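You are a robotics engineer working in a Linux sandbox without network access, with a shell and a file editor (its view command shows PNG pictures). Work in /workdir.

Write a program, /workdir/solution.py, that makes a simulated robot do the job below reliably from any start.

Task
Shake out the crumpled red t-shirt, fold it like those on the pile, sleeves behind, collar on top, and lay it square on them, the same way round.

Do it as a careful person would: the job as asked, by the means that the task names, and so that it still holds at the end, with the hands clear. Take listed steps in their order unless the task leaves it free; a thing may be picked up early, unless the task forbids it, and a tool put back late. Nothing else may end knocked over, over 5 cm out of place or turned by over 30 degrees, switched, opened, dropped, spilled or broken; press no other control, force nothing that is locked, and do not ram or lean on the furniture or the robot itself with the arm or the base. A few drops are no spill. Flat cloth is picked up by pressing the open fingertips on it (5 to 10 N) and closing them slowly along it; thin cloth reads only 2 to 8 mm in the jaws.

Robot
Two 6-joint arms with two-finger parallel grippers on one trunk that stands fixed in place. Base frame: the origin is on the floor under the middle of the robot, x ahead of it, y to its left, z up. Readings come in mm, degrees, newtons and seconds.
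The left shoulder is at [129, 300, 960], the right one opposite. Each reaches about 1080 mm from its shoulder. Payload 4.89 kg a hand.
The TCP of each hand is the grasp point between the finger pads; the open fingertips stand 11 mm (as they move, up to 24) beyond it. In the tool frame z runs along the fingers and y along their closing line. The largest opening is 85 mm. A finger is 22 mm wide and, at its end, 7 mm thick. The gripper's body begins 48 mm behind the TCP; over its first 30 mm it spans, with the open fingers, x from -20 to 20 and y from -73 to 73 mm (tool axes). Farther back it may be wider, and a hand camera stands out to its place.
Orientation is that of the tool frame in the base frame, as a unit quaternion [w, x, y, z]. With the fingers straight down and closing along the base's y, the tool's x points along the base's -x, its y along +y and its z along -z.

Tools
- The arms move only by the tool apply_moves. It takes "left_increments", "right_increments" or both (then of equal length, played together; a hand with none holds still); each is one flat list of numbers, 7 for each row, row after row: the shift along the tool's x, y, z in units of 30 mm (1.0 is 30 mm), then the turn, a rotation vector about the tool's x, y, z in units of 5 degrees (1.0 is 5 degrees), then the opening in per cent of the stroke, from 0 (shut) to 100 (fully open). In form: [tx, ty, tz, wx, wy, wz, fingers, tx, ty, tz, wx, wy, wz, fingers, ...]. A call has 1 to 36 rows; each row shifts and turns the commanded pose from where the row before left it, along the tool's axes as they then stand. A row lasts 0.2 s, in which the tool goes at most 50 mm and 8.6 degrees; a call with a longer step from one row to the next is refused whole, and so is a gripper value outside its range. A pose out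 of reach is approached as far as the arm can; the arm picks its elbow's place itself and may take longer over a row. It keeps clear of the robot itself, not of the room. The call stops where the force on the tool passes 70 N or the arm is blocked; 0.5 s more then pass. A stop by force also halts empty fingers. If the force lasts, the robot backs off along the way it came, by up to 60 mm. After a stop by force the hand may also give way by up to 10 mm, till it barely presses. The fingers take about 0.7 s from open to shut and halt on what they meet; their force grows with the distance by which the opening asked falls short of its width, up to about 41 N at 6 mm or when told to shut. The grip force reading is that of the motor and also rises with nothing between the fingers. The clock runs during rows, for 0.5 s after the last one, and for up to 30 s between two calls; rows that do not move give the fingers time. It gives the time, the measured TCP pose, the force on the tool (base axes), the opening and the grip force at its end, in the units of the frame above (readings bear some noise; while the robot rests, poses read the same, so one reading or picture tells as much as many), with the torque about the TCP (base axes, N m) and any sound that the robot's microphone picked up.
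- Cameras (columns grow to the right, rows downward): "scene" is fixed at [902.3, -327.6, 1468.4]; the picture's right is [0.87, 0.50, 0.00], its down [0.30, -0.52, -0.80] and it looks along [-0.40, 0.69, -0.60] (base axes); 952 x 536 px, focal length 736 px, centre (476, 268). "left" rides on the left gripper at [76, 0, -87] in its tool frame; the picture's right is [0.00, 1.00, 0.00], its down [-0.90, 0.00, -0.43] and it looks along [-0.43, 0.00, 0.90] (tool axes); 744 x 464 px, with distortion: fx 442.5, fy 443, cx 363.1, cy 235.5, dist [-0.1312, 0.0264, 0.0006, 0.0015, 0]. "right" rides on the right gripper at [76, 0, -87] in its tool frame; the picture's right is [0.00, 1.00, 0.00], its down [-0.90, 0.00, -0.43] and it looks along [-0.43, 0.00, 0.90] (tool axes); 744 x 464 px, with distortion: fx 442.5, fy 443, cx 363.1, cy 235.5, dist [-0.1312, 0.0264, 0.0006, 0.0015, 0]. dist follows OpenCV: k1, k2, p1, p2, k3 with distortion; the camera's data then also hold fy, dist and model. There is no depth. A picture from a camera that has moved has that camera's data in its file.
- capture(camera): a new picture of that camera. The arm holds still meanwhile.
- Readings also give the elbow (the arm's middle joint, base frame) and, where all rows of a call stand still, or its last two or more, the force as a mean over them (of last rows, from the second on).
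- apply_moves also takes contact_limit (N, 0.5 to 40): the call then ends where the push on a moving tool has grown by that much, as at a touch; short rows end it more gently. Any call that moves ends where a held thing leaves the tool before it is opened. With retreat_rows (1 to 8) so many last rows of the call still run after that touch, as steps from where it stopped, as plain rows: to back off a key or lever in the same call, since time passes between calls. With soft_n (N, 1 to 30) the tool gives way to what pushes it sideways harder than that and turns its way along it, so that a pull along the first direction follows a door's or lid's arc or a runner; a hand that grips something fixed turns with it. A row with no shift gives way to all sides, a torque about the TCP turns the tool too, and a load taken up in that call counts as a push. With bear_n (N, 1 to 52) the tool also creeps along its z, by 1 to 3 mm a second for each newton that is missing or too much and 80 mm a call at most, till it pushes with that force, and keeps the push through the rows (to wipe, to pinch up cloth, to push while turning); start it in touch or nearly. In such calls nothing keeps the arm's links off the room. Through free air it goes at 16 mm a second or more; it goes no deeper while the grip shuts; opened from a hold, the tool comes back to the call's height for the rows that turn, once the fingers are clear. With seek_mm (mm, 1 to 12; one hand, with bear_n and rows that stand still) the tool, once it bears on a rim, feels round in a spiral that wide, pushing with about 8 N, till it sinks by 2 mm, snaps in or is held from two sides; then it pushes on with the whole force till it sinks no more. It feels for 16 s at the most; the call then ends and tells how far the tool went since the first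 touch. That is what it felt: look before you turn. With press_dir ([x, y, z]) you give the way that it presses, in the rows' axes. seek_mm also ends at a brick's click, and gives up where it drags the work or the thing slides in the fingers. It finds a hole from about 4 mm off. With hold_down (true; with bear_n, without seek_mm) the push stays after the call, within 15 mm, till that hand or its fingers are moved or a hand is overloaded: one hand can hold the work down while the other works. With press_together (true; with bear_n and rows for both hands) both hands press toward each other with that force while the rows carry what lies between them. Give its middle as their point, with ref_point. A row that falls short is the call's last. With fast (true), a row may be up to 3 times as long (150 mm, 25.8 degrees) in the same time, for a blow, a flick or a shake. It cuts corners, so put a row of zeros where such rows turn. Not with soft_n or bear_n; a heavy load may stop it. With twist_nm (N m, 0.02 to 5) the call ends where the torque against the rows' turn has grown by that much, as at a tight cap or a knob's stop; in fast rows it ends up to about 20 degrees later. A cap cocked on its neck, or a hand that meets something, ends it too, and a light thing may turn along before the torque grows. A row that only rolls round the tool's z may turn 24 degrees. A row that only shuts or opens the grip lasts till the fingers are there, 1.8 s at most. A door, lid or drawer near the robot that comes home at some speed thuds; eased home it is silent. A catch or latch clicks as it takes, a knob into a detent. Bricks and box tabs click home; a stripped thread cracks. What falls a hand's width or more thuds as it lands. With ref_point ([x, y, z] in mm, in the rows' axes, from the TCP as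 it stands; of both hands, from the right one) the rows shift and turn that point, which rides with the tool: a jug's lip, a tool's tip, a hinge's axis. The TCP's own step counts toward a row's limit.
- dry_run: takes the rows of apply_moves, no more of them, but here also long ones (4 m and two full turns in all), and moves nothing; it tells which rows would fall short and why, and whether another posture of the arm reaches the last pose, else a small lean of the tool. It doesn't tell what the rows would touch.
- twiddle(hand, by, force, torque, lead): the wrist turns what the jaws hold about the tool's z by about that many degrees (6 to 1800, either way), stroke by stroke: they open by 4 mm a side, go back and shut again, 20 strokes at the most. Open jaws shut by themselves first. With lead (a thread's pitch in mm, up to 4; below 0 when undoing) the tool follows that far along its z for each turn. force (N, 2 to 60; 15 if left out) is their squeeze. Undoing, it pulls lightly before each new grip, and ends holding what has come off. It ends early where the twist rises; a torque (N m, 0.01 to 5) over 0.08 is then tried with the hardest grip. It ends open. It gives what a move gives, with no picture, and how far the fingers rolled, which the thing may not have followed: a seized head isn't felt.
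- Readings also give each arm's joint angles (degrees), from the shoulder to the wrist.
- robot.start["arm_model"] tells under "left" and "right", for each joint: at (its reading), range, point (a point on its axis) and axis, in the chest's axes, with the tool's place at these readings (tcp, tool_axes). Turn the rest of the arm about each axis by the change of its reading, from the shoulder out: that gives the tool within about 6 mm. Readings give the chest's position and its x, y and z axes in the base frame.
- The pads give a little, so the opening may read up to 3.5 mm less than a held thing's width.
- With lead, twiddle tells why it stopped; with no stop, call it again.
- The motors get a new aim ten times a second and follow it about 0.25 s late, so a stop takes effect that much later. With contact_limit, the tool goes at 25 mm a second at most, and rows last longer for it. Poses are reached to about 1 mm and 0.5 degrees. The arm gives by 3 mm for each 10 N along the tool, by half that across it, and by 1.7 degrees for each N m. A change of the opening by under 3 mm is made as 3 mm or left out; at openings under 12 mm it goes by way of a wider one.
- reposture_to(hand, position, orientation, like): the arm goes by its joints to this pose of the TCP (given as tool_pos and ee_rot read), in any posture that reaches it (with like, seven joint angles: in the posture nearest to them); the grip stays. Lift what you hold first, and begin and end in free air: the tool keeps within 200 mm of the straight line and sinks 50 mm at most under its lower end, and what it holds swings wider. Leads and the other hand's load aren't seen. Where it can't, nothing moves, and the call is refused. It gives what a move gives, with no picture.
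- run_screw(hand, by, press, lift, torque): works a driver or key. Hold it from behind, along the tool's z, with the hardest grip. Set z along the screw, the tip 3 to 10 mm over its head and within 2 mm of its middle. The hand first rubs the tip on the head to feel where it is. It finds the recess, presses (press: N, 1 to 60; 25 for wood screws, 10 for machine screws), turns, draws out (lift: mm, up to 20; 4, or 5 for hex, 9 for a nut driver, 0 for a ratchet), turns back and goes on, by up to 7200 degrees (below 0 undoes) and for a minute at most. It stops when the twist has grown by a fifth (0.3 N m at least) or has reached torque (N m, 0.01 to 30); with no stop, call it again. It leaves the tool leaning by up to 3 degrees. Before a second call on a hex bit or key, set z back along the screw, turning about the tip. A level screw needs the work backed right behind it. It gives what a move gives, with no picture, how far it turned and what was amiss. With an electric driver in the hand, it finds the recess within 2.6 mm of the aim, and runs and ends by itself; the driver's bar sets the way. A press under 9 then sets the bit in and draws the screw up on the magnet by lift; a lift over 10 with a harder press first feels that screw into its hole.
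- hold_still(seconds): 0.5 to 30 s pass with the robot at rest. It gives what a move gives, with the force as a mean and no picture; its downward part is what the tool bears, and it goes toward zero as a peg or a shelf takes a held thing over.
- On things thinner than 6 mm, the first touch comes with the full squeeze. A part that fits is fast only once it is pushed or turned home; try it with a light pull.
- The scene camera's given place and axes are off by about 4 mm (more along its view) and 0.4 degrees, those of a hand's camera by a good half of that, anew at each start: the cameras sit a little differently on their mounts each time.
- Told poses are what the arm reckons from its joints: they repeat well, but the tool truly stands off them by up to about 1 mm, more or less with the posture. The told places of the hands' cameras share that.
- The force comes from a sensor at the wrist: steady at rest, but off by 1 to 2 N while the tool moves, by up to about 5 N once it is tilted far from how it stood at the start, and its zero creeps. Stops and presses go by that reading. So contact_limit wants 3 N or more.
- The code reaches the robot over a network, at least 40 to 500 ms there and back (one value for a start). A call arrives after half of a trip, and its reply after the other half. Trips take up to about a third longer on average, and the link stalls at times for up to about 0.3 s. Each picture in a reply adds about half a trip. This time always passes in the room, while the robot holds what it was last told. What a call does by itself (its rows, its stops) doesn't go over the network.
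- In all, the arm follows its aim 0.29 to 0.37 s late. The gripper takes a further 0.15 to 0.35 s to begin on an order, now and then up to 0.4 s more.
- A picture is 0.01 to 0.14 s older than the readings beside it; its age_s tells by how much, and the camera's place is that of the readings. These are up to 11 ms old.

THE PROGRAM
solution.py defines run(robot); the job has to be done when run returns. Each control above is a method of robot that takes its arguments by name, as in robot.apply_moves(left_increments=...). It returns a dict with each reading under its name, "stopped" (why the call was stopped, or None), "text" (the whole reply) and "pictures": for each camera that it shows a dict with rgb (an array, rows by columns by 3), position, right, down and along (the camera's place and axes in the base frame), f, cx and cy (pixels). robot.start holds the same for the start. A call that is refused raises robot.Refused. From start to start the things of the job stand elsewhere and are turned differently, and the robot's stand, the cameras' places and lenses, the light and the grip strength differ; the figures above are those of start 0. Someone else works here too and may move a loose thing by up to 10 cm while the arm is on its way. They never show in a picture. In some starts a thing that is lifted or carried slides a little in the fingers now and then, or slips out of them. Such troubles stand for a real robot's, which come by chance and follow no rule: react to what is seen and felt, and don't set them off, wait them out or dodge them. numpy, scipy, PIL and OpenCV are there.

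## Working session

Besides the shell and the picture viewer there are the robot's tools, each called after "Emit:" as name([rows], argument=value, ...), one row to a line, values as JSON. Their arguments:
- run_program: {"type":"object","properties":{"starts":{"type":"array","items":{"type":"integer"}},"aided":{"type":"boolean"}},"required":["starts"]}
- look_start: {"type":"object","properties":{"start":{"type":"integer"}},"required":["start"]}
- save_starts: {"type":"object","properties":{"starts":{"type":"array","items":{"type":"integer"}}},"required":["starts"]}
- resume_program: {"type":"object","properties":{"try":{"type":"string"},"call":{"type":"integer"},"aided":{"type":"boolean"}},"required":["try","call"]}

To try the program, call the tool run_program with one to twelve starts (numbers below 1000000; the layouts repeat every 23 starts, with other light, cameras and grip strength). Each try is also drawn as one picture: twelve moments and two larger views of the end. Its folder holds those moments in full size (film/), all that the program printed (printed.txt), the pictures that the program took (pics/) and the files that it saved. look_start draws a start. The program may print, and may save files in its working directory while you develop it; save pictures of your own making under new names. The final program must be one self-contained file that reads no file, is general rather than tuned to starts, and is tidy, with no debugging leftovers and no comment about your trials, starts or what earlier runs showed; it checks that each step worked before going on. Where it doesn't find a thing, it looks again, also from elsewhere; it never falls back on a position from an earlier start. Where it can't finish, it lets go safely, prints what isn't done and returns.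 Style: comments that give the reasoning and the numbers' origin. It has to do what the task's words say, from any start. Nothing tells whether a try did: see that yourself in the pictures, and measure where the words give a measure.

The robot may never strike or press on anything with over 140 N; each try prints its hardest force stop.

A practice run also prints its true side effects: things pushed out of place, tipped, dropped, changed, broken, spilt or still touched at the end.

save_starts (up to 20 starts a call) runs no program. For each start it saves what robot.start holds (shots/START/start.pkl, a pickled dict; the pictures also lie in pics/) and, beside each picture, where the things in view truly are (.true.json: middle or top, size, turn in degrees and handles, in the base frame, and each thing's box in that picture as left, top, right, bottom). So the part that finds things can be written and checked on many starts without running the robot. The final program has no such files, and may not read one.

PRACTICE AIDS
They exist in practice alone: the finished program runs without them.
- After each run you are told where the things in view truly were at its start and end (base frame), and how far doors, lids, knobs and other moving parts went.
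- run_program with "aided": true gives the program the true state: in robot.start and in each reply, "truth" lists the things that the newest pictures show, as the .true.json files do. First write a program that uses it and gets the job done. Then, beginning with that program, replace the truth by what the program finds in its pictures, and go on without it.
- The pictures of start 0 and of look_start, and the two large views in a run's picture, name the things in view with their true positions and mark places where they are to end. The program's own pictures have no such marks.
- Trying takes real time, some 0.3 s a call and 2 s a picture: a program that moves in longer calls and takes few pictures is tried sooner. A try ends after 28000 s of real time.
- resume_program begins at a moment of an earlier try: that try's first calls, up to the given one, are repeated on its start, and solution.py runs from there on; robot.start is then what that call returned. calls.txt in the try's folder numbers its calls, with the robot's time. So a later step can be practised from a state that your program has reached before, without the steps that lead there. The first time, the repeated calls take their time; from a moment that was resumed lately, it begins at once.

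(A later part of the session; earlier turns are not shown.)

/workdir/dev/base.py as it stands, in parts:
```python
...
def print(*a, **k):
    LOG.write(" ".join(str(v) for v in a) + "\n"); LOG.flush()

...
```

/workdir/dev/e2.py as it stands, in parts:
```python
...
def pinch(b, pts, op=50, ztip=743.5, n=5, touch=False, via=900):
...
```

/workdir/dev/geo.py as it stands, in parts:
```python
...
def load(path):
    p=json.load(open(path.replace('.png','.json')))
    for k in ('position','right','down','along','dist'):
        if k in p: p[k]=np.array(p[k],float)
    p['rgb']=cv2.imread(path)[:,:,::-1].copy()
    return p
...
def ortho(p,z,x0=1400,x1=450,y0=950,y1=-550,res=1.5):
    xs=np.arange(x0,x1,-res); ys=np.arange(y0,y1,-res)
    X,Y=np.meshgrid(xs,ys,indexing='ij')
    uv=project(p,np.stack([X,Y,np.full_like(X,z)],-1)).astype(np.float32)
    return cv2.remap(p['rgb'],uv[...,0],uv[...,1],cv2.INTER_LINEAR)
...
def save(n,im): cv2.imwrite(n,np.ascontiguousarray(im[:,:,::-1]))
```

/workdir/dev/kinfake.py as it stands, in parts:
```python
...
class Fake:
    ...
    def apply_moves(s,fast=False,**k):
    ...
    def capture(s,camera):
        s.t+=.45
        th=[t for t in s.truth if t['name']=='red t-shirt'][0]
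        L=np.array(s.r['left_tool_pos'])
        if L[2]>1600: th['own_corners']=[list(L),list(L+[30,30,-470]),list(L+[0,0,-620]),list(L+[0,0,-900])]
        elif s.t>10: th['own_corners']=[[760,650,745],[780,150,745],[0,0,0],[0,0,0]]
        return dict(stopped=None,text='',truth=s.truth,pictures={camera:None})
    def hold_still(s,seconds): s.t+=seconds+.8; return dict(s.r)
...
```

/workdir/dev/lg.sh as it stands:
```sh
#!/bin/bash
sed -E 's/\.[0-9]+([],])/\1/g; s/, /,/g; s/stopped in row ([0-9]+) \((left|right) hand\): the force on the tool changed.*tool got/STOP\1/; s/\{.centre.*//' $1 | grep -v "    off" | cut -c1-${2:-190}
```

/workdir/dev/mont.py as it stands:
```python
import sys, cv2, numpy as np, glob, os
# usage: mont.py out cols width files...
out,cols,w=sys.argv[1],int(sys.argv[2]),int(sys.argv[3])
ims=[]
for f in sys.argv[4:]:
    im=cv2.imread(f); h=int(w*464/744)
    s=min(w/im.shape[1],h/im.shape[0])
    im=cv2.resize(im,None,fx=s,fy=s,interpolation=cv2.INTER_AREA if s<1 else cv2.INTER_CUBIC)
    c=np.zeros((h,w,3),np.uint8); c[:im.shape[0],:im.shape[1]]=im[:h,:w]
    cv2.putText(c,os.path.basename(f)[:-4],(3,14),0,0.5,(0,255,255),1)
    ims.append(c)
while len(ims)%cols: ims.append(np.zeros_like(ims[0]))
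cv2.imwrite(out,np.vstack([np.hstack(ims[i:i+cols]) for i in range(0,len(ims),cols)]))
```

View /workdir/out/a.png

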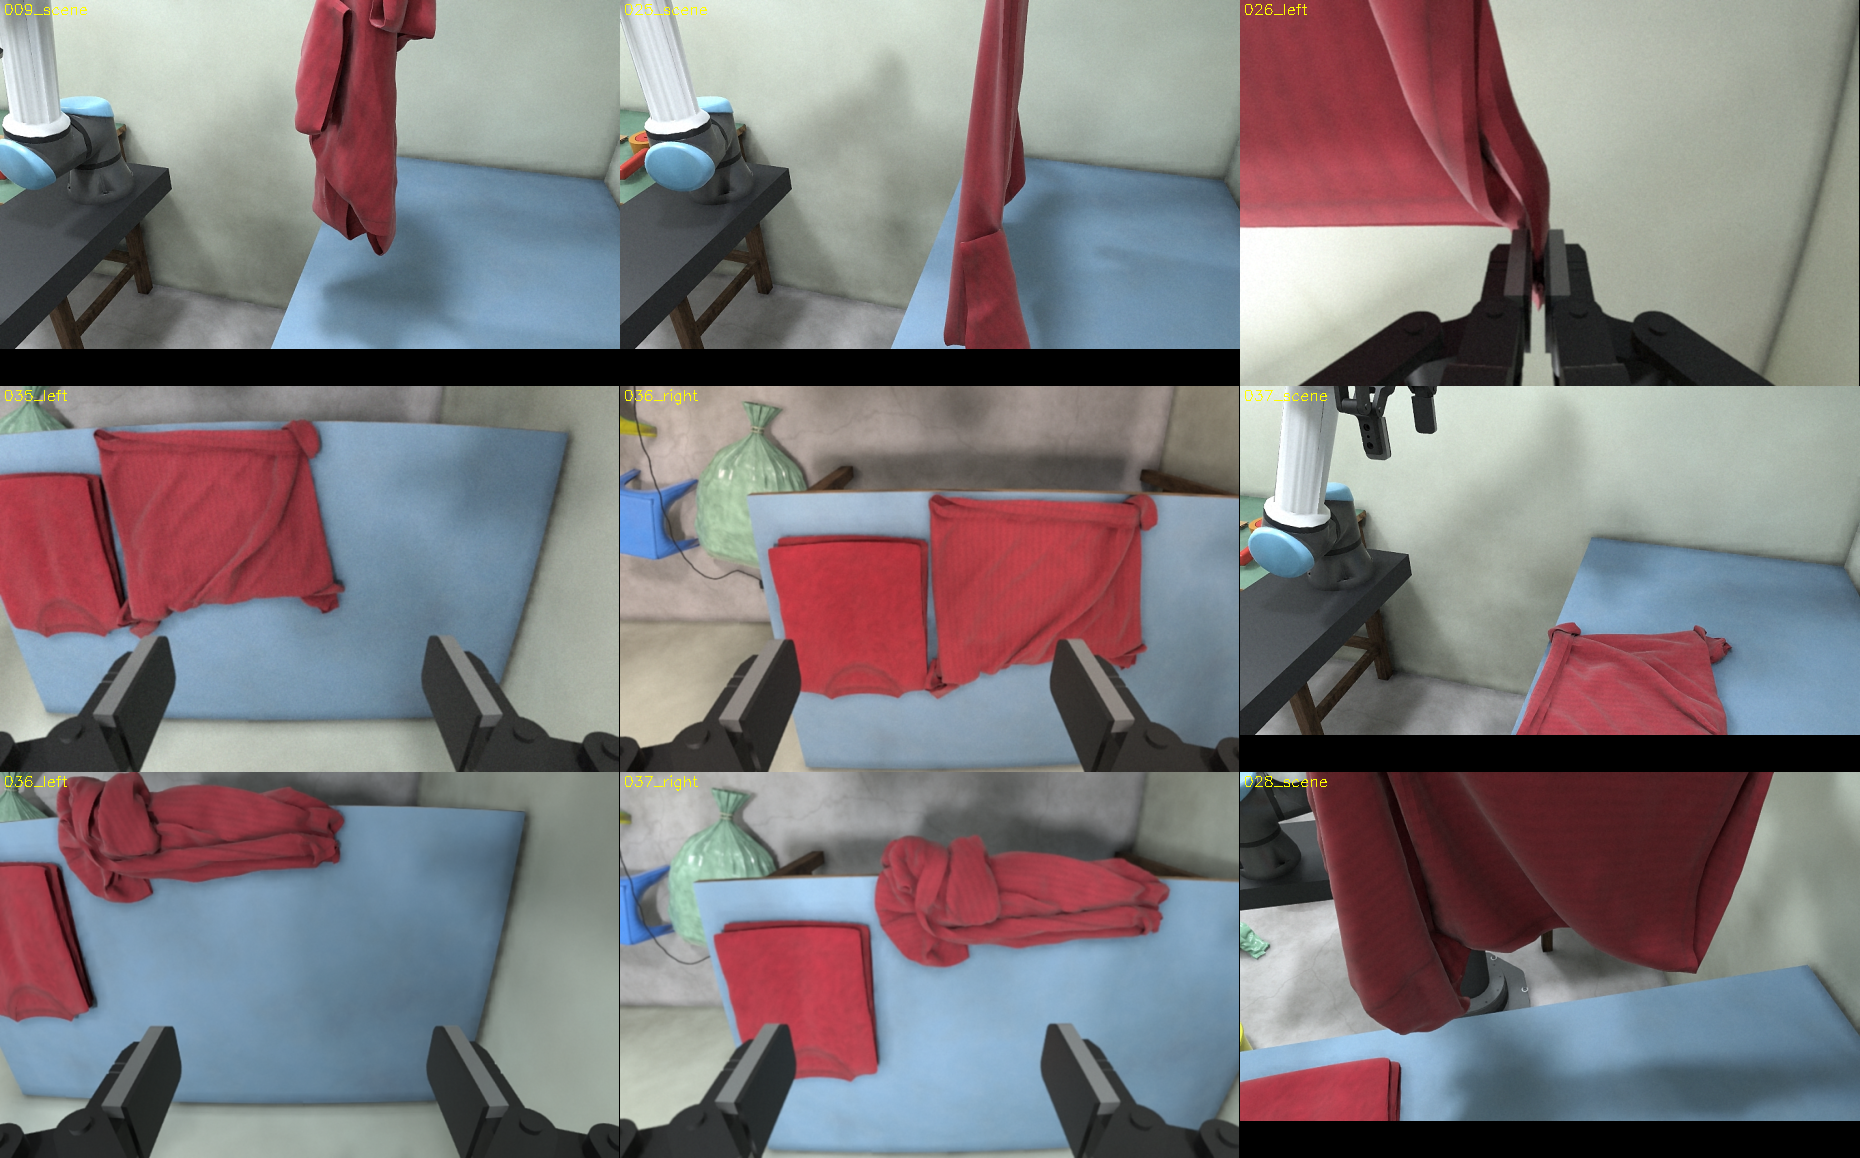

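```bash
cd /workdir; python3 dev/mont.py out/a.png 3 620 runs/008_start7/pics/{005,008,012,016,019}_right.png runs/008_start8/pics/{014_left,008_right}.png runs/008_start3/pics/{022_scene,031_left}.png runs/008_start0/pics/{010_right,021_scene,030_left}.png; bash dev/lg.sh runs/008_start8/log.txt | head -24
```

```text
exp 4
[1 t=2.3 real=26] hover L [819,50,784] w=42.4 F=[0,-0,1] R [542,-143,1034] w=85.3 F=[-0,-0,0] 
[2 t=6.2 real=138] pinch L [820,50,769] w=4.1 F=[0,-0,7] R [542,-143,1034] w=85.3 F=[-0,-0,0] 
[3 t=10.7 real=271] hang L [688,180,1699] w=4.1 F=[1,-1,-0] R [420,-70,1329] w=85.3 F=[-3,2,0] 
   pic 4 right: corners [[720,159,1720],[762,233,1286],[692,264,930],[778,200,1153]] neck [717,145,1005] open 0.07 
[5 t=11.9 real=284] wait L [689,179,1699] w=4.1 F=[0,-1,-0] R [420,-70,1329] w=85.3 F=[-3,2,0] 
   pic 6 right: corners [[720,159,1719],[769,138,1285],[768,189,928],[695,95,1149]] neck [663,169,1006] open 0.06 
   pic 7 scene: corners [[720,159,1719],[774,145,1285],[772,213,929],[705,95,1149]] neck [669,171,1006] open 0.06 
   pic 8 right: corners [[720,159,1719],[782,155,1285],[776,233,930],[719,96,1149]] neck [679,166,1005] open 0.07 
[9 t=18.1 real=472]  L [760,566,1028] w=4.1 F=[-0,-0,0] R [420,-70,1329] w=85.3 F=[-3,2,1] stopped in row 26 (left hand): the arm was blocked; the commanded pose is now the measured one the 
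[10 t=21.0 real=509]  L [648,379,1340] w=84.8 F=[-0,0,0] R [539,-0,1279] w=85.3 F=[-0,-0,0]  the left forearm leant on something,up to 11 N stops so far: 1
   pic 11 left: corners [[869,585,742],[841,436,742],[819,180,744],[814,238,770]] neck [713,186,772] open 0.23 
   pic 12 right: corners [[869,585,742],[841,436,742],[819,180,744],[814,238,770]] neck [713,186,772] open 0.23 
   pic 13 right: corners [[869,585,742],[841,436,742],[819,180,744],[814,238,770]] neck [713,186,772] open 0.23 
[14 t=24.0 real=521] hover L [852,551,926] w=43.2 F=[-0,-1,0] R [748,342,952] w=42.4 F=[-0,0,0] stopped in row 8 (left hand): the arm was blocked (forearm on something outside); the commande
Traceback (most recent call last):
  File "solution.py",line 260,in run
    run2(robot)
    ~~~~^^^^^^^
  File "solution.py",line 302,in run2
    pinch(b,{"left": (q,pinch_ang("left",q)),"right": (p,pinch_ang("right",p))})
    ~~~~~^^^^^^^^^^^^^^^^^^^^^^^^^^^^^^^^^^^^^^^^^^^^^^^^^^^^^^^^^^^^^^^^^^^^^^^^^^^^^
  File "solution.py",line 199,in pinch
    b.play(tr,"pinch")
```

View /workdir/out/a.png

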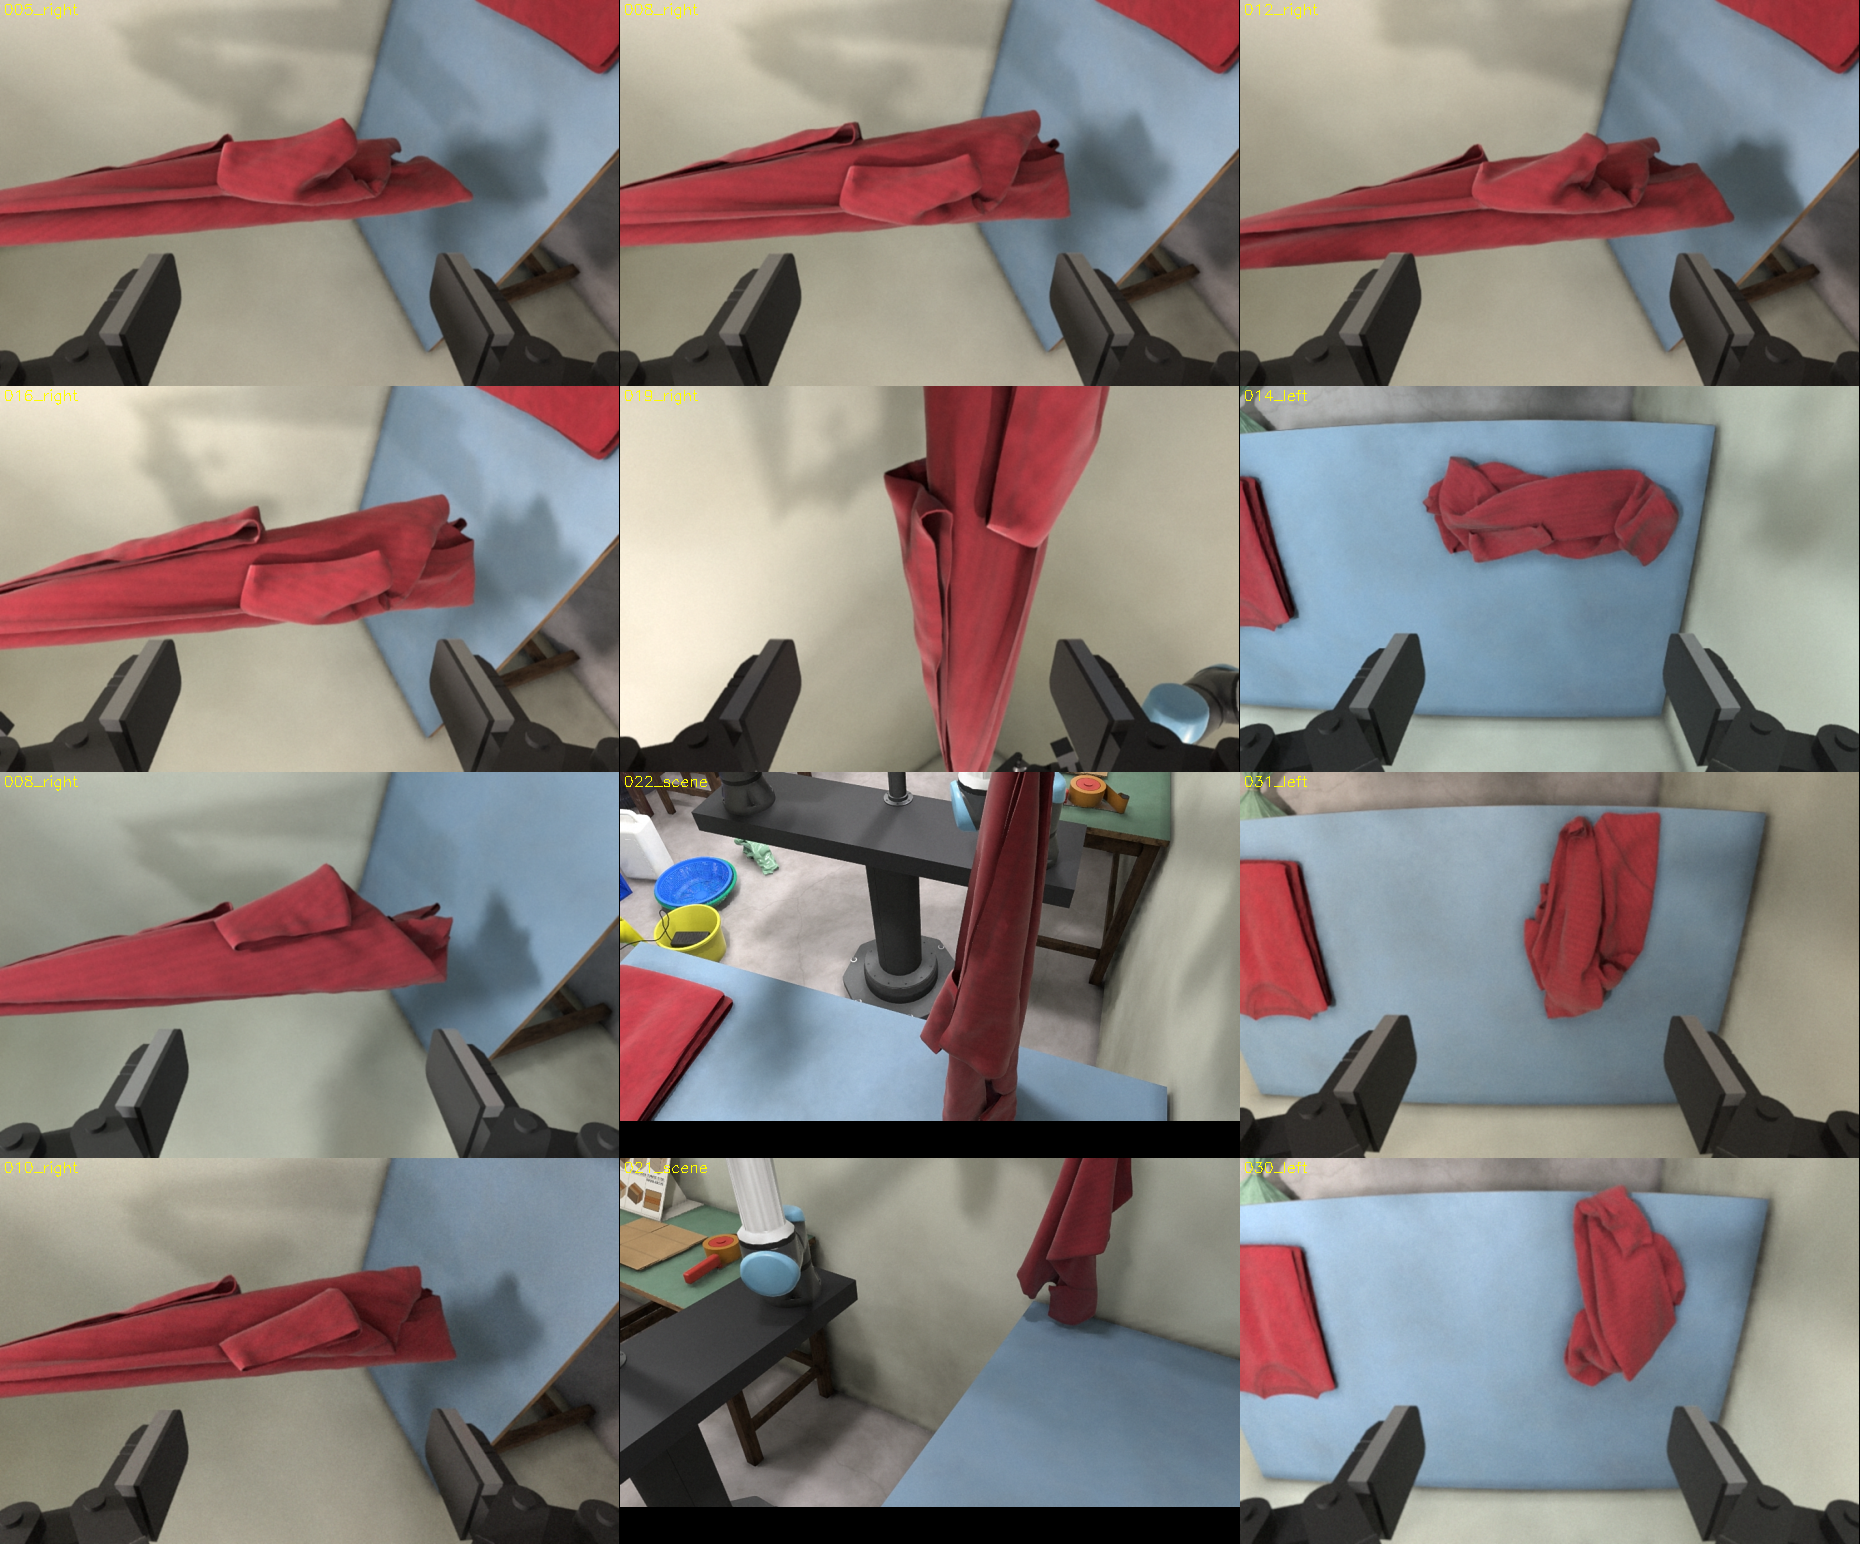

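```bash
mkdir -p /workdir/sol && cd /workdir && cat > sol/a_motion.py <<'EOF'
import numpy as np
import cv2
from scipy import ndimage, optimize, spatial
from scipy.spatial.transform import Rotation

HANDS = ("left", "right")
SIDE = {"left": 1.0, "right": -1.0}
EX, EY, EZ = np.eye(3)


class Setback(Exception):
    """A step did not work. The shirt is put down and taken up anew."""


def unit(v):
    return np.asarray(v, float) / max(np.linalg.norm(v), 1e-9)


def heading(degrees):
    return np.array([np.cos(np.radians(degrees)), np.sin(np.radians(degrees)), 0.0])


def at(xy, z):
    return np.array([xy[0], xy[1], z], float)


# ---------------------------------------------------------------------------------------------
# The arms. Lengths in mm, from robot.start["arm_model"].
# ---------------------------------------------------------------------------------------------

BASE = {hand: np.array([60.0, 420.0 * SIDE[hand], 960.0]) for hand in HANDS}
UPPER_ARM, FOREARM, WRIST_OFFSET, WRIST_LINK, WRIST_TO_TCP = 425.0, 392.0, 134.0, 100.0, 242.0
TIP = 24.0  # the shut fingertips stand this far beyond the TCP; all paths are theirs
STROKE = 85.0


def frame(azimuth, tilt, roll):
    """Tool axes with the fingers leaning by tilt from straight down towards azimuth."""
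    angles = np.stack(np.broadcast_arrays(azimuth, 180.0 - np.asarray(tilt), roll), -1)
    return Rotation.from_euler("ZYZ", angles, degrees=True).as_matrix()


def tip_reach(opening):
    """How far the fingertips stand beyond the TCP: they swing back as the jaws open."""
    return 24.4 - 13.4 * (abs(opening - 12.0) / 73.0) ** 2.2


def _choices():
    grid = np.meshgrid(np.arange(-75, 76, 15), np.arange(10, 101, 10), np.arange(-180, 180, 15))
    upright = frame(0.0, 0.0, np.arange(-180, 180, 7.5))
    return np.concatenate([upright, frame(*(g.ravel() for g in grid))])


# Orientations to choose from, with azimuths counted from the way the arm points.
CHOICES = _choices()
# Radii of the balls that arm_state() strings along an arm, from the shoulder to the fingers.
BALL_RADII = np.array([65.0] * 2 + [55.0] * 5 + [50.0] * 3 + [48.0] * 3 + [24.0] * 4 + [15.0] * 2)


def arm_state(hand, tip, axes):
    """Joint angles (rad), reach to spare and covering balls for each of the tool frames axes."""
    side, base = SIDE[hand], BASE[hand]
    x, y, z = axes[:, :, 0], axes[:, :, 1], axes[:, :, 2]
    tcp = tip - TIP * z
    wrist = tcp - WRIST_TO_TCP * z
    out = wrist - base
    radius = np.hypot(out[:, 0], out[:, 1])
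    pan = np.arctan2(out[:, 1], out[:, 0]) + side * np.arcsin(WRIST_OFFSET / np.maximum(radius, WRIST_OFFSET))
    ahead = np.stack([np.cos(pan), np.sin(pan), 0 * pan], -1)
    inward = -side * np.cross(EZ, ahead)
    pitch = np.arctan2((z * ahead).sum(-1), -z[:, 2])
    link = ahead * np.cos(pitch)[:, None] + EZ * np.sin(pitch)[:, None]
    root = wrist - WRIST_LINK * link
    far, high = ((root - base) * ahead).sum(-1), root[:, 2] - base[2]
    span = np.hypot(far, high)
    bend = np.arccos(np.clip((span ** 2 - UPPER_ARM ** 2 - FOREARM ** 2) / (2 * UPPER_ARM * FOREARM), -1, 1))
    lift = np.arctan2(far, high) - np.arctan2(FOREARM * np.sin(bend), UPPER_ARM + FOREARM * np.cos(bend))
    yaw = np.arcsin(np.clip((z * inward).sum(-1), -1, 1))
    roll = np.arctan2((y * link).sum(-1), -(x * link).sum(-1))
    elbow = base + UPPER_ARM * (ahead * np.sin(lift)[:, None] + EZ * np.cos(lift)[:, None])
    forearm_end = root - 127 * inward
    balls = [(base + elbow) / 2 + 138 * inward, elbow + 138 * inward]
    balls += [elbow + share * (forearm_end - elbow) for share in (0, 0.25, 0.5, 0.75, 1)]
    balls += [root - 165 * inward, root - 60 * inward, root, wrist, tcp - 175 * z, tcp - 115 * z]
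    balls += [tcp - 87 * z + 76 * x, tcp - 100 * z - 50 * x, tcp - 60 * z + 40 * y, tcp - 60 * z - 40 * y]
    balls += [tcp - 25 * z, tcp + 5 * z]
    joints = np.stack([pan, lift, bend, pitch, yaw, roll], -1)
    return joints, UPPER_ARM + FOREARM - span, np.stack(balls, 1)


def wish(x=(0, 0, 0), y=(0, 0, 0), z=(0, 0, 0)):
    """Where the tool's axes should point; a vector's length says how much that matters."""
    return np.array([x, y, z], float).T


class Way:
    """A waypoint of the fingertips, reached at step mm a row (0.2 s).

    With level, both fingertips have to stand equally high there, as for a pinch."""

    def __init__(self, point, wishes=wish(z=-0.3 * EZ), step=140.0, level=False):
        self.point, self.wishes, self.step, self.level = np.array(point, float), wishes, step, level


class Arms:
    """Moves the fingertips along given lines and picks tool orientations that make this possible.

    The shirt is as large as the space that both arms share, so most poses are reached only with
    the tool leaning the right way, and the forearms pass close to the wall and to each other."""

    def __init__(self, robot):
        self.robot = robot
        self.reading = robot.start
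        self.aim = {hand: self.measured(hand) for hand in HANDS}
        self.opening = {hand: STROKE if self.width(hand) > 20 else 0.0 for hand in HANDS}
        self.holding = set()
        self.clearance = lambda balls: np.full(len(balls), np.inf)

    def measured(self, hand):
        w, x, y, z = self.reading[hand + "_ee_rot"]
        axes = Rotation.from_quat([x, y, z, w]).as_matrix()
        return np.array(self.reading[hand + "_tool_pos"]) + TIP * axes[:, 2], axes

    def width(self, hand):
        return self.reading[hand + "_width"]

    def tip(self, hand):
        return self.aim[hand][0].copy()

    def axes(self, hand):
        return self.aim[hand][1]

    def balls(self, hand):
        return arm_state(hand, self.tip(hand), self.axes(hand)[None])[2][0]

    def rate(self, hand, way, other_balls):
        """The orientations worth trying at a waypoint, with their joints, balls and costs."""
        out = way.point - BASE[hand]
        axes = Rotation.from_euler("z", np.arctan2(out[1], out[0])).as_matrix() @ CHOICES
        if way.level:
            axes = axes[(abs(axes[:, 2, 1]) < 0.01) & (axes[:, 2, 2] < -0.6)]
        joints, spare, balls = arm_state(hand, way.point, axes)
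        # Faults in mm or degrees: out of reach, wrist near its singularity (90) or roll limit (175),
        # elbow folded up, wrist over the arm's own base, too near the room.
        degrees = np.degrees(joints)
        fault = np.max([1 - spare, abs(degrees[:, 4]) - 62, abs(degrees[:, 5]) - 168, degrees[:, 2] - 145,
                        230 - np.hypot(*(balls[:, 10] - BASE[hand])[:, :2].T), -self.clearance(balls)], 0)
        keep = np.flatnonzero(fault <= max(0.0, np.sort(fault)[min(40, len(fault) - 1)]))
        axes, joints, spare, balls, fault = axes[keep], joints[keep], spare[keep], balls[keep], fault[keep]
        gaps = spatial.distance.cdist(balls.reshape(-1, 3), other_balls) - BALL_RADII
        gap = (gaps.min(1).reshape(len(balls), -1) - BALL_RADII).min(1)
        fault = np.maximum(np.maximum(fault, 25 - gap), 0)
        cost = (np.linalg.norm(way.wishes, axis=0).sum() - (axes * way.wishes).sum((1, 2))
                + 0.5 * np.clip(1 - spare / 25, 0, 1) ** 2 + 0.5 * np.clip(1 - gap / 70, 0, 1) ** 2
                + 2 * (fault > 0) + 0.5 * fault)
        return axes, joints, balls, cost, fault

    def plan(self, hand, ways, other_balls):
        """The cheapest run of orientations along the waypoints, by dynamic programming."""
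        weights = np.array([0.3, 0.3, 0.3, 1.0, 1.0, 0.8])
        before = arm_state(hand, self.tip(hand), self.axes(hand)[None])[0] * weights
        total, stages = np.zeros(1), []
        for way, obstacle in zip(ways, other_balls):
            axes, joints, balls, cost, fault = self.rate(hand, way, obstacle)
            alive = np.argsort(total)[:400]
            paths = spatial.distance.cdist(joints * weights, before[alive], "sqeuclidean") + total[alive]
            stages.append((axes, balls, fault, alive[paths.argmin(1)]))
            total, before = paths.min(1) + cost, joints * weights
        index, run = total.argmin(), []
        for axes, balls, fault, parent in reversed(stages):
            run.append((axes[index], balls[index], fault[index]))
            index = parent[index]
        return run[::-1]

    def reaches(self, hand, way):
        return self.rate(hand, way, np.full((len(BALL_RADII), 3), 1e4))[4].min() == 0

    def move(self, left=(), right=(), **options):
        """Both hands pass their n-th waypoints together; a hand with fewer stays at its last."""
        given = {hand: list(ways) for hand, ways in zip(HANDS, (left, right)) if len(ways)}
        count = max(len(ways) for ways in given.values())
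        fine = {hand: [] for hand in given}
        last = {hand: Way(self.tip(hand), ways[0].wishes) for hand, ways in given.items()}
        for n in range(count):
            goal = {hand: ways[min(n, len(ways) - 1)] for hand, ways in given.items()}
            # Pieces of 120 mm are short enough for what holds at their ends to hold between them.
            pieces = 1 + int(max(np.linalg.norm(goal[h].point - last[h].point) for h in given) // 120)
            for hand in given:
                a, b = last[hand], goal[hand]
                fine[hand] += [Way(a.point + s * (b.point - a.point), a.wishes + s * (b.wishes - a.wishes),
                                   b.step, b.level and s == 1) for s in np.arange(1, pieces + 1) / pieces]
            last = goal
        length = len(next(iter(fine.values())))
        # An arm that is yet to be planned counts only with its fingertips.
        balls = {hand: [np.tile(way.point, (len(BALL_RADII), 1)) + 1e4 * (BALL_RADII > 20)[:, None]
                        for way in fine[hand]] if hand in given else [self.balls(hand)] * length
                 for hand in HANDS}
        runs = {}
        for hand in list(given) * len(given):
            if hand not in runs or max(fault for run in runs.values() for _, _, fault in run) > 0:
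                other = HANDS[hand == "left"]
                runs[hand] = self.plan(hand, fine[hand], balls[other])
                balls[hand] = [placed for _, placed, _ in runs[hand]]
        self.fault = max(fault for run in runs.values() for _, _, fault in run)
        rows = {hand: [] for hand in given}
        here = {hand: self.aim[hand] for hand in given}
        for n in range(length):
            there = {hand: (fine[hand][n].point, runs[hand][n][0]) for hand in given}
            turn = {hand: Rotation.from_matrix(here[hand][1].T @ there[hand][1]).as_rotvec() for hand in given}
            # A fast row may turn by 25.8 degrees; 20 leaves the wrist time to follow.
            steps = max(max(np.linalg.norm(there[h][0] - here[h][0]) / fine[h][n].step,
                            np.degrees(np.linalg.norm(turn[h])) / 20) for h in given)
            steps = max(1, int(np.ceil(steps - 1e-6)))
            for hand in given:
                (a, axes), b = here[hand], there[hand][0]
                rows[hand] += [(a + s * (b - a), axes @ Rotation.from_rotvec(s * turn[hand]).as_matrix(),
                                self.opening[hand]) for s in np.arange(1, steps + 1) / steps]
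            here = there
        return self.play(rows, **options)

    def shift(self, shifts, openings=None, **options):
        """One row for each of a hand's shifts from where it stands now, without turning it."""
        rows = {}
        for hand, offsets in shifts.items():
            jaws = np.broadcast_to(self.opening[hand] if openings is None else openings, len(offsets))
            rows[hand] = [(self.tip(hand) + offset, self.axes(hand), jaw) for offset, jaw in zip(offsets, jaws)]
        return self.play(rows, **options)

    def play(self, rows, **options):
        """Runs rows of (fingertip point, tool axes, opening in mm). True if a touch ended them."""
        for first in range(0, len(next(iter(rows.values()))), 36):
            call, fast = {}, False
            for hand, track in rows.items():
                increments = []
                for tip, axes, opening in track[first:first + 36]:
                    old_tip, old_axes = self.aim[hand]
                    step = old_axes.T @ (tip - TIP * axes[:, 2] - old_tip + TIP * old_axes[:, 2])
                    turn = Rotation.from_matrix(old_axes.T @ axes).as_rotvec(degrees=True)
                    fast |= np.linalg.norm(step) > 49.5 or np.linalg.norm(turn) > 8.5
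                    increments += [*step / 30, *turn / 5, min(100.0, 100 * opening / STROKE)]
                    self.aim[hand], self.opening[hand] = (tip, axes), opening
                call[hand + "_increments"] = [round(float(v), 5) for v in increments]
            if fast:
                call["fast"] = True
            self.reading = self.robot.apply_moves(**call, **options)
            stopped = self.reading["stopped"]
            for hand in rows:
                if stopped or np.linalg.norm(self.measured(hand)[0] - self.tip(hand)) > 8:
                    self.aim[hand] = self.measured(hand)
            self.check_hold()
            if stopped and "contact_limit" in options:
                return True
            if stopped:
                raise Setback(f"a move was stopped ({stopped})")
        return False

    def check_hold(self):
        # Empty jaws read 0.0 mm, two layers of this cloth 2.3 mm or more.
        lost = {hand for hand in self.holding if self.width(hand) < 0.6}
        self.holding -= lost
        if lost:
            raise Setback("the cloth slipped out of the " + " and ".join(sorted(lost)) + " hand")

    def rest(self, seconds):
        self.reading = self.robot.hold_still(seconds=seconds)
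        self.check_hold()

    def picture(self, camera):
        return self.robot.capture(camera=camera)["pictures"][camera]

EOF
python3 - <<'EOF'
import sys,time,pickle
exec(open('/workdir/sol/a_motion.py').read())
s=pickle.load(open('/workdir/shots/0/start.pkl','rb'))
class R: start=s
a=Arms(R)
for h in HANDS:
    j,sp,b=arm_state(h,a.tip(h),a.axes(h)[None]); print(np.degrees(j).round(1),sp,s[h+'_joint angles'],b[0,2],s[h+'_elbow'])
t=time.time(); a.rate('left',Way((800,200,1000)),a.balls('right')); print(time.time()-t, len(CHOICES))
print(s.keys()); print(s['pictures']['left'].keys())
EOF
ls runs/007_start1/pics; head -c 1500 runs/008_start1/printed.txt
```

```text
[[ 29.8   3.8 101.8   0.    0.   29.9]] [301.22013658] [-29.8, 3.8, 0.0, 101.8, 105.6, 90.0, -29.9] [  84.44710172  434.00512657 1384.06508421] [88.0, 428.0, 1384.1]
[[21.8 14.  88.4  0.1 -0.  21.8]] [230.87415455] [21.8, 14.0, 0.0, 88.3, 102.4, 90.0, 21.8] [ 155.31926055 -381.84578599 1372.41180211] [153.0, -374.9, 1372.1]
0.020402193069458008 2688
dict_keys(['stopped', 'text', 't', 'left_tool_pos', 'left_ee_rot', 'left_contact_force', 'left_wrist_torque', 'left_width', 'left_grasp_force', 'left_joint angles', 'left_elbow', 'right_tool_pos', 'right_ee_rot', 'right_contact_force', 'right_wrist_torque', 'right_width', 'right_grasp_force', 'right_joint angles', 'right_elbow', 'chest position', 'chest axes', 'pictures', 'arm_model'])
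dict_keys(['position', 'right', 'down', 'along', 'f', 'cx', 'cy', 'fy', 'dist', 'model', 'age_s', 'rgb'])
000_left.json
000_left.png
000_right.json
000_right.png
000_scene.json
000_scene.png
002_left.json
002_left.png
003_right.json
003_right.png
```

```bash
cd /workdir && cat > sol/b_vision.py <<'EOF'

# ---------------------------------------------------------------------------------------------
# Seeing. Cloth that lies flat is measured on a map of the table, made from the hands' pictures.
# ---------------------------------------------------------------------------------------------

CELL = 2.0
MAP_X, MAP_Y = np.arange(400.0, 1400.0, CELL), np.arange(-700.0, 1000.0, CELL)
MAP = np.stack(np.meshgrid(MAP_X, MAP_Y, indexing="ij"), -1)


def project(picture, points):
    """Pixel coordinates of points of the base frame; far outside for points not in view."""
    axes = np.array([picture[name] for name in ("right", "down", "along")])
    x, y, depth = np.moveaxis((np.asarray(points) - picture["position"]) @ axes.T, -1, 0)
    x, y = x / np.maximum(depth, 1e-3), y / np.maximum(depth, 1e-3)
    r2 = np.minimum(x * x + y * y, 2.0)
    k1, k2, p1, p2, k3 = picture.get("dist", np.zeros(5))
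    radial = 1 + r2 * (k1 + r2 * (k2 + r2 * k3))
    u = picture["cx"] + picture["f"] * (x * radial + 2 * p1 * x * y + p2 * (r2 + 2 * x * x))
    v = picture["cy"] + picture.get("fy", picture["f"]) * (y * radial + p1 * (r2 + 2 * y * y) + 2 * p2 * x * y)
    return np.where((r2 < 2.0)[..., None], np.stack([u, v], -1), -1e4).astype(np.float32)


def colours(picture, points):
    """The picture's colours at a 2-D array of points; black where it shows none."""
    image = cv2.GaussianBlur(np.asarray(picture["rgb"], np.float32), (0, 0), 0.7)
    return cv2.remap(image, project(picture, points), None, cv2.INTER_LINEAR)


def redness(rgb):
    """About 0.5 on the shirts, in light and shade, 0.05 on walls and floor, -0.2 on the table."""
    return (rgb[..., 0] - (rgb[..., 1] + rgb[..., 2]) / 2) / (rgb[..., 0] + 20.0) * 0.85


def is_red(rgb):
    return (redness(rgb) > 0.2) & (rgb[..., 2] > 0.7 * rgb[..., 1])


def is_table(rgb):
    return (rgb[..., 2] > 1.2 * rgb[..., 0] + 4) & (rgb[..., 1] > rgb[..., 0])


def disc(diameter):
    cells = 2 * int(diameter / CELL / 2) + 1
    return cv2.getStructuringElement(cv2.MORPH_ELLIPSE, (cells, cells))


def morph(mask, operation, diameter):
    return cv2.morphologyEx(mask.astype(np.uint8), operation, disc(diameter)).astype(bool)


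def largest(mask):
    labels, count = ndimage.label(mask)
    return labels == 1 + np.bincount(labels.ravel())[1:].argmax() if count else mask


def outline(mask):
    """The border of the mask's largest part in mm, a point every 2 mm, anticlockwise."""
    contour = max(cv2.findContours(mask.astype(np.uint8), cv2.RETR_EXTERNAL, cv2.CHAIN_APPROX_NONE)[0], key=len)
    points = ndimage.gaussian_filter1d(MAP[contour[:, 0, 1], contour[:, 0, 0]], 1.0, axis=0, mode="wrap")
    run = np.r_[0, np.cumsum(np.linalg.norm(np.diff(points, axis=0), axis=1))]
    points = np.stack([np.interp(np.arange(0, run[-1], 2.0), run, column) for column in points.T], -1)
    return points if cv2.contourArea(points.astype(np.float32), True) > 0 else points[::-1]


def lookup(layer, points, order=0):
    cells = np.moveaxis((np.asarray(points)[..., :2] - MAP[0, 0]) / CELL, -1, 0)
    return ndimage.map_coordinates(layer, cells, order=order, mode="nearest")


def map_of(pictures, height):
    """Where the plane at this height shows red, and where bare table. The rest is hidden or beyond.

    A heap's sides spread over the table differently in each picture, so a place counts as red
    only if no picture shows the table there."""
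    points = np.concatenate([MAP, np.full(MAP.shape[:2] + (1,), height)], -1)
    views = [colours(picture, points) for picture in pictures]
    bare = np.any([morph(is_table(view), cv2.MORPH_OPEN, 6) for view in views], 0)
    red = np.any([is_red(view) for view in views], 0) & ~bare
    return morph(morph(red, cv2.MORPH_CLOSE, 6), cv2.MORPH_OPEN, 6), bare


def corners_of(border, span=36.0):
    """The outline's convex corners, sharpest first, as (tip, direction into the cloth, angle)."""
    shift = int(span / 2)
    ahead, behind = np.roll(border, -shift, 0) - border, np.roll(border, shift, 0) - border
    first = np.arctan2(ahead[:, 1], ahead[:, 0])
    angle = (np.arctan2(behind[:, 1], behind[:, 0]) - first) % (2 * np.pi)
    peaks = np.flatnonzero((angle == ndimage.minimum_filter1d(angle, shift, mode="wrap")) & (angle < 2.6))
    return [(border[i], heading(np.degrees(first[i] + angle[i] / 2))[:2], np.degrees(angle[i]))
            for i in peaks[np.argsort(angle[peaks])]]

EOF
cat > dev/v1.py <<'EOF'
import sys,time,json,glob
sys.path.insert(0,'dev'); import geo
exec(open('sol/a_motion.py').read()); exec(open('sol/b_vision.py').read())
tiles=[]
for s in (1,3,5,7,8,9,12,20):
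    ps=[geo.load(f) for f in sorted(glob.glob(f'runs/007_start{s}/pics/00[23]*.png'))]
    t=time.time(); red,bare=map_of(ps,742); t=time.time()-t
    tr=json.load(open(f'shots/{s}/pics/000_left.true.json'))['things']
    sh=[x for x in tr if x['name']=='red t-shirt']
    m=largest(red&(MAP[...,1]>30)&(MAP[...,0]>580))
    cs=corners_of(outline(m))
    print(s,round(t,2),sh[0]['own_corners'][0] if sh else None,[(c[0].round().tolist(),round(c[2])) for c in cs[:4]])
    im=np.zeros(red.shape+(3,),np.uint8); im[red]=(255,60,60); im[bare]=(60,90,160)
    tiles.append(cv2.resize(im[::-1,::-1],None,fx=.55,fy=.55))
    for p in ps:
        v=colours(p,np.concatenate([MAP,np.full(MAP.shape[:2]+(1,),742)],-1)); r=redness(v)
        print('   ',np.percentile(r[morph(m,cv2.MORPH_ERODE,20)&(v.sum(-1)>0)],[1,50,99]).round(2),np.percentile(r[bare&is_table(v)],[1,50,99]).round(2))
geo.save('out/a.png',np.vstack([np.hstack(tiles[:4]),np.hstack(tiles[4:])]))
EOF
python3 dev/v1.py
```

```text
1 0.11 [853.0, 131.0, 742.0] [([854.0, 122.0], 113), ([774.0, 87.0], 115), ([816.0, 399.0], 120), ([916.0, 294.0], 123)]
    [0.31 0.41 0.44] [-0.3  -0.27 -0.17]
    [0.32 0.42 0.45] [-0.77 -0.25 -0.16]
3 0.05 [894.0, 215.0, 742.0] [([865.0, 393.0], 114), ([900.0, 207.0], 119), ([849.0, 139.0], 119), ([731.0, 434.0], 130)]
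    [0.17 0.46 0.49] [-0.17 -0.15 -0.14]
    [0.33 0.43 0.46] [-0.75 -0.22 -0.15]
5 0.05 [873.0, 106.0, 742.0] [([875.0, 99.0], 111), ([850.0, 373.0], 116), ([797.0, 68.0], 118), ([943.0, 267.0], 126)]
    [0.28 0.4  0.43] [-0.34 -0.31 -0.18]
    [0.27 0.38 0.41] [-0.6  -0.35 -0.15]
7 0.05 [861.0, 204.0, 742.0] [([782.0, 175.0], 120), ([862.0, 196.0], 122), ([860.0, 475.0], 126), ([946.0, 354.0], 132)]
    [0.31 0.43 0.46] [-0.27 -0.23 -0.16]
    [0.34 0.45 0.48] [-0.68 -0.15 -0.13]
8 0.05 [841.0, 43.0, 742.0] [([849.0, 36.0], 98), ([866.0, 313.0], 117), ([748.0, 33.0], 118), ([943.0, 191.0], 123)]
    [0.31 0.42 0.45] [-0.28 -0.25 -0.17]
    [0.33 0.43 0.46] [-0.24 -0.21 -0.15]
9 0.05 [939.0, 219.0, 742.0] [([944.0, 213.0], 113), ([874.0, 157.0], 114), ([839.0, 474.0], 119), ([964.0, 398.0], 122)]
    [0.33 0.44 0.47] [-0.23 -0.2  -0.15]
    [0.34 0.43 0.46] [-0.7  -0.22 -0.15]
12 0.05 [962.0, 244.0, 742.0] [([845.0, 470.0], 101), ([969.0, 240.0], 110), ([917.0, 167.0], 121), ([712.0, 341.0], 139)]
    [-0.09  0.46  0.49] [-0.16 -0.14 -0.13]
    [0.33 0.45 0.47] [-0.69 -0.17 -0.14]
20 0.05 [845.0, 33.0, 742.0] [([847.0, 33.0], 77), ([758.0, 286.0], 106), ([879.0, 203.0], 116), ([684.0, 34.0], 118)]
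    [0.33 0.43 0.46] [-0.24 -0.21 -0.16]
    [0.35 0.44 0.47] [-0.22 -0.2  -0.15]
```

View /workdir/out/a.png

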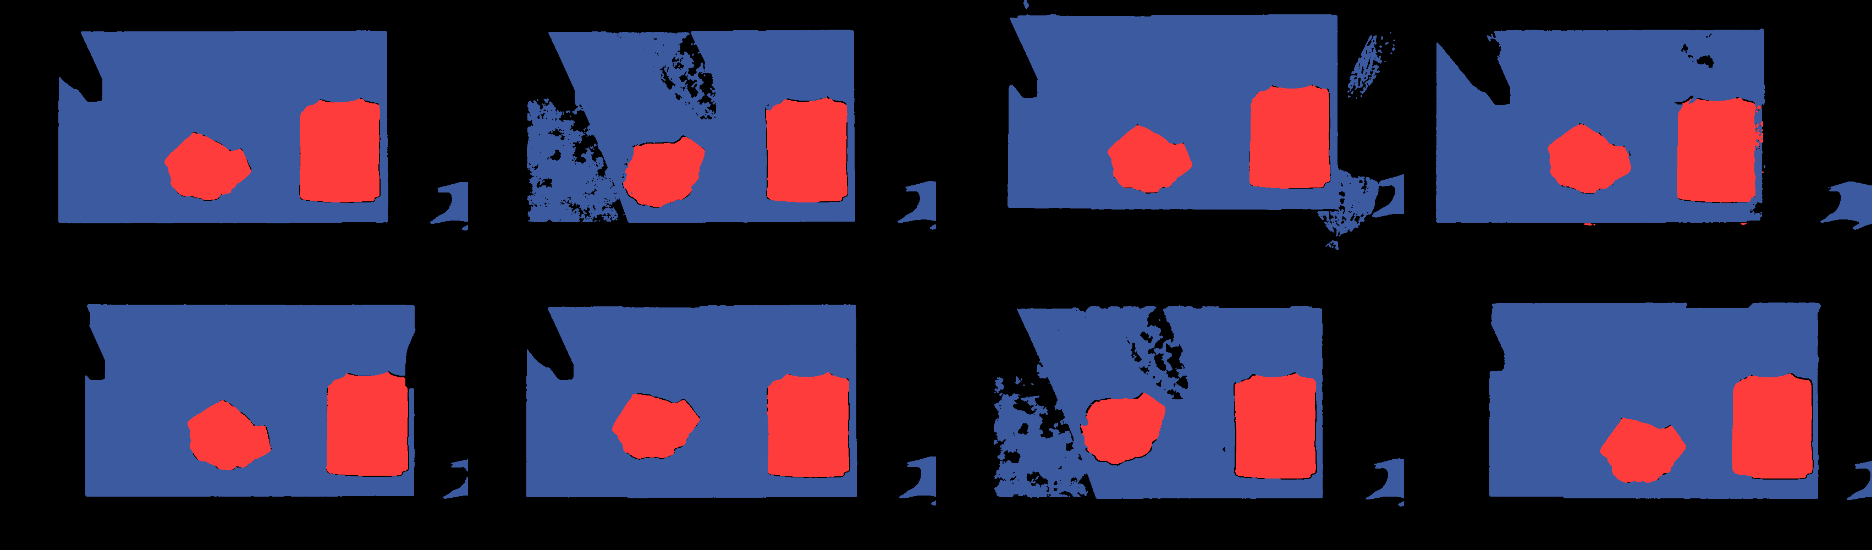

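```bash
cd /workdir && cat > dev/v2.py <<'EOF'
import sys,time,json,glob
sys.path.insert(0,'dev'); import geo, numpy as np, cv2
tiles=[]
for s in (1,3,12,20):
  tr=json.load(open(f'shots/{s}/pics/000_left.true.json'))['things']
  sh=[x for x in tr if x['name']=='red t-shirt'][0]; c=sh['centre']
  row=[]
  for f in sorted(glob.glob(f'runs/007_start{s}/pics/00[23]*.png')):
    p=geo.load(f); im=geo.ortho(p,742,c[0]+200,c[0]-170,c[1]+210,c[1]-220,res=0.9).copy()
    for k,q in enumerate(sh['own_corners']+[sh['neck']]):
        cv2.putText(im,'ABDCN'[k],(int((c[1]+210-q[1])/.9),int((c[0]+200-q[0])/.9)),0,.5,(255,255,0),1)
    row.append(im[:410,:470])
  tiles.append(np.vstack(row))
geo.save('out/a.png',np.hstack(tiles))
EOF
python3 dev/v2.py
```

```text
(no output)
```

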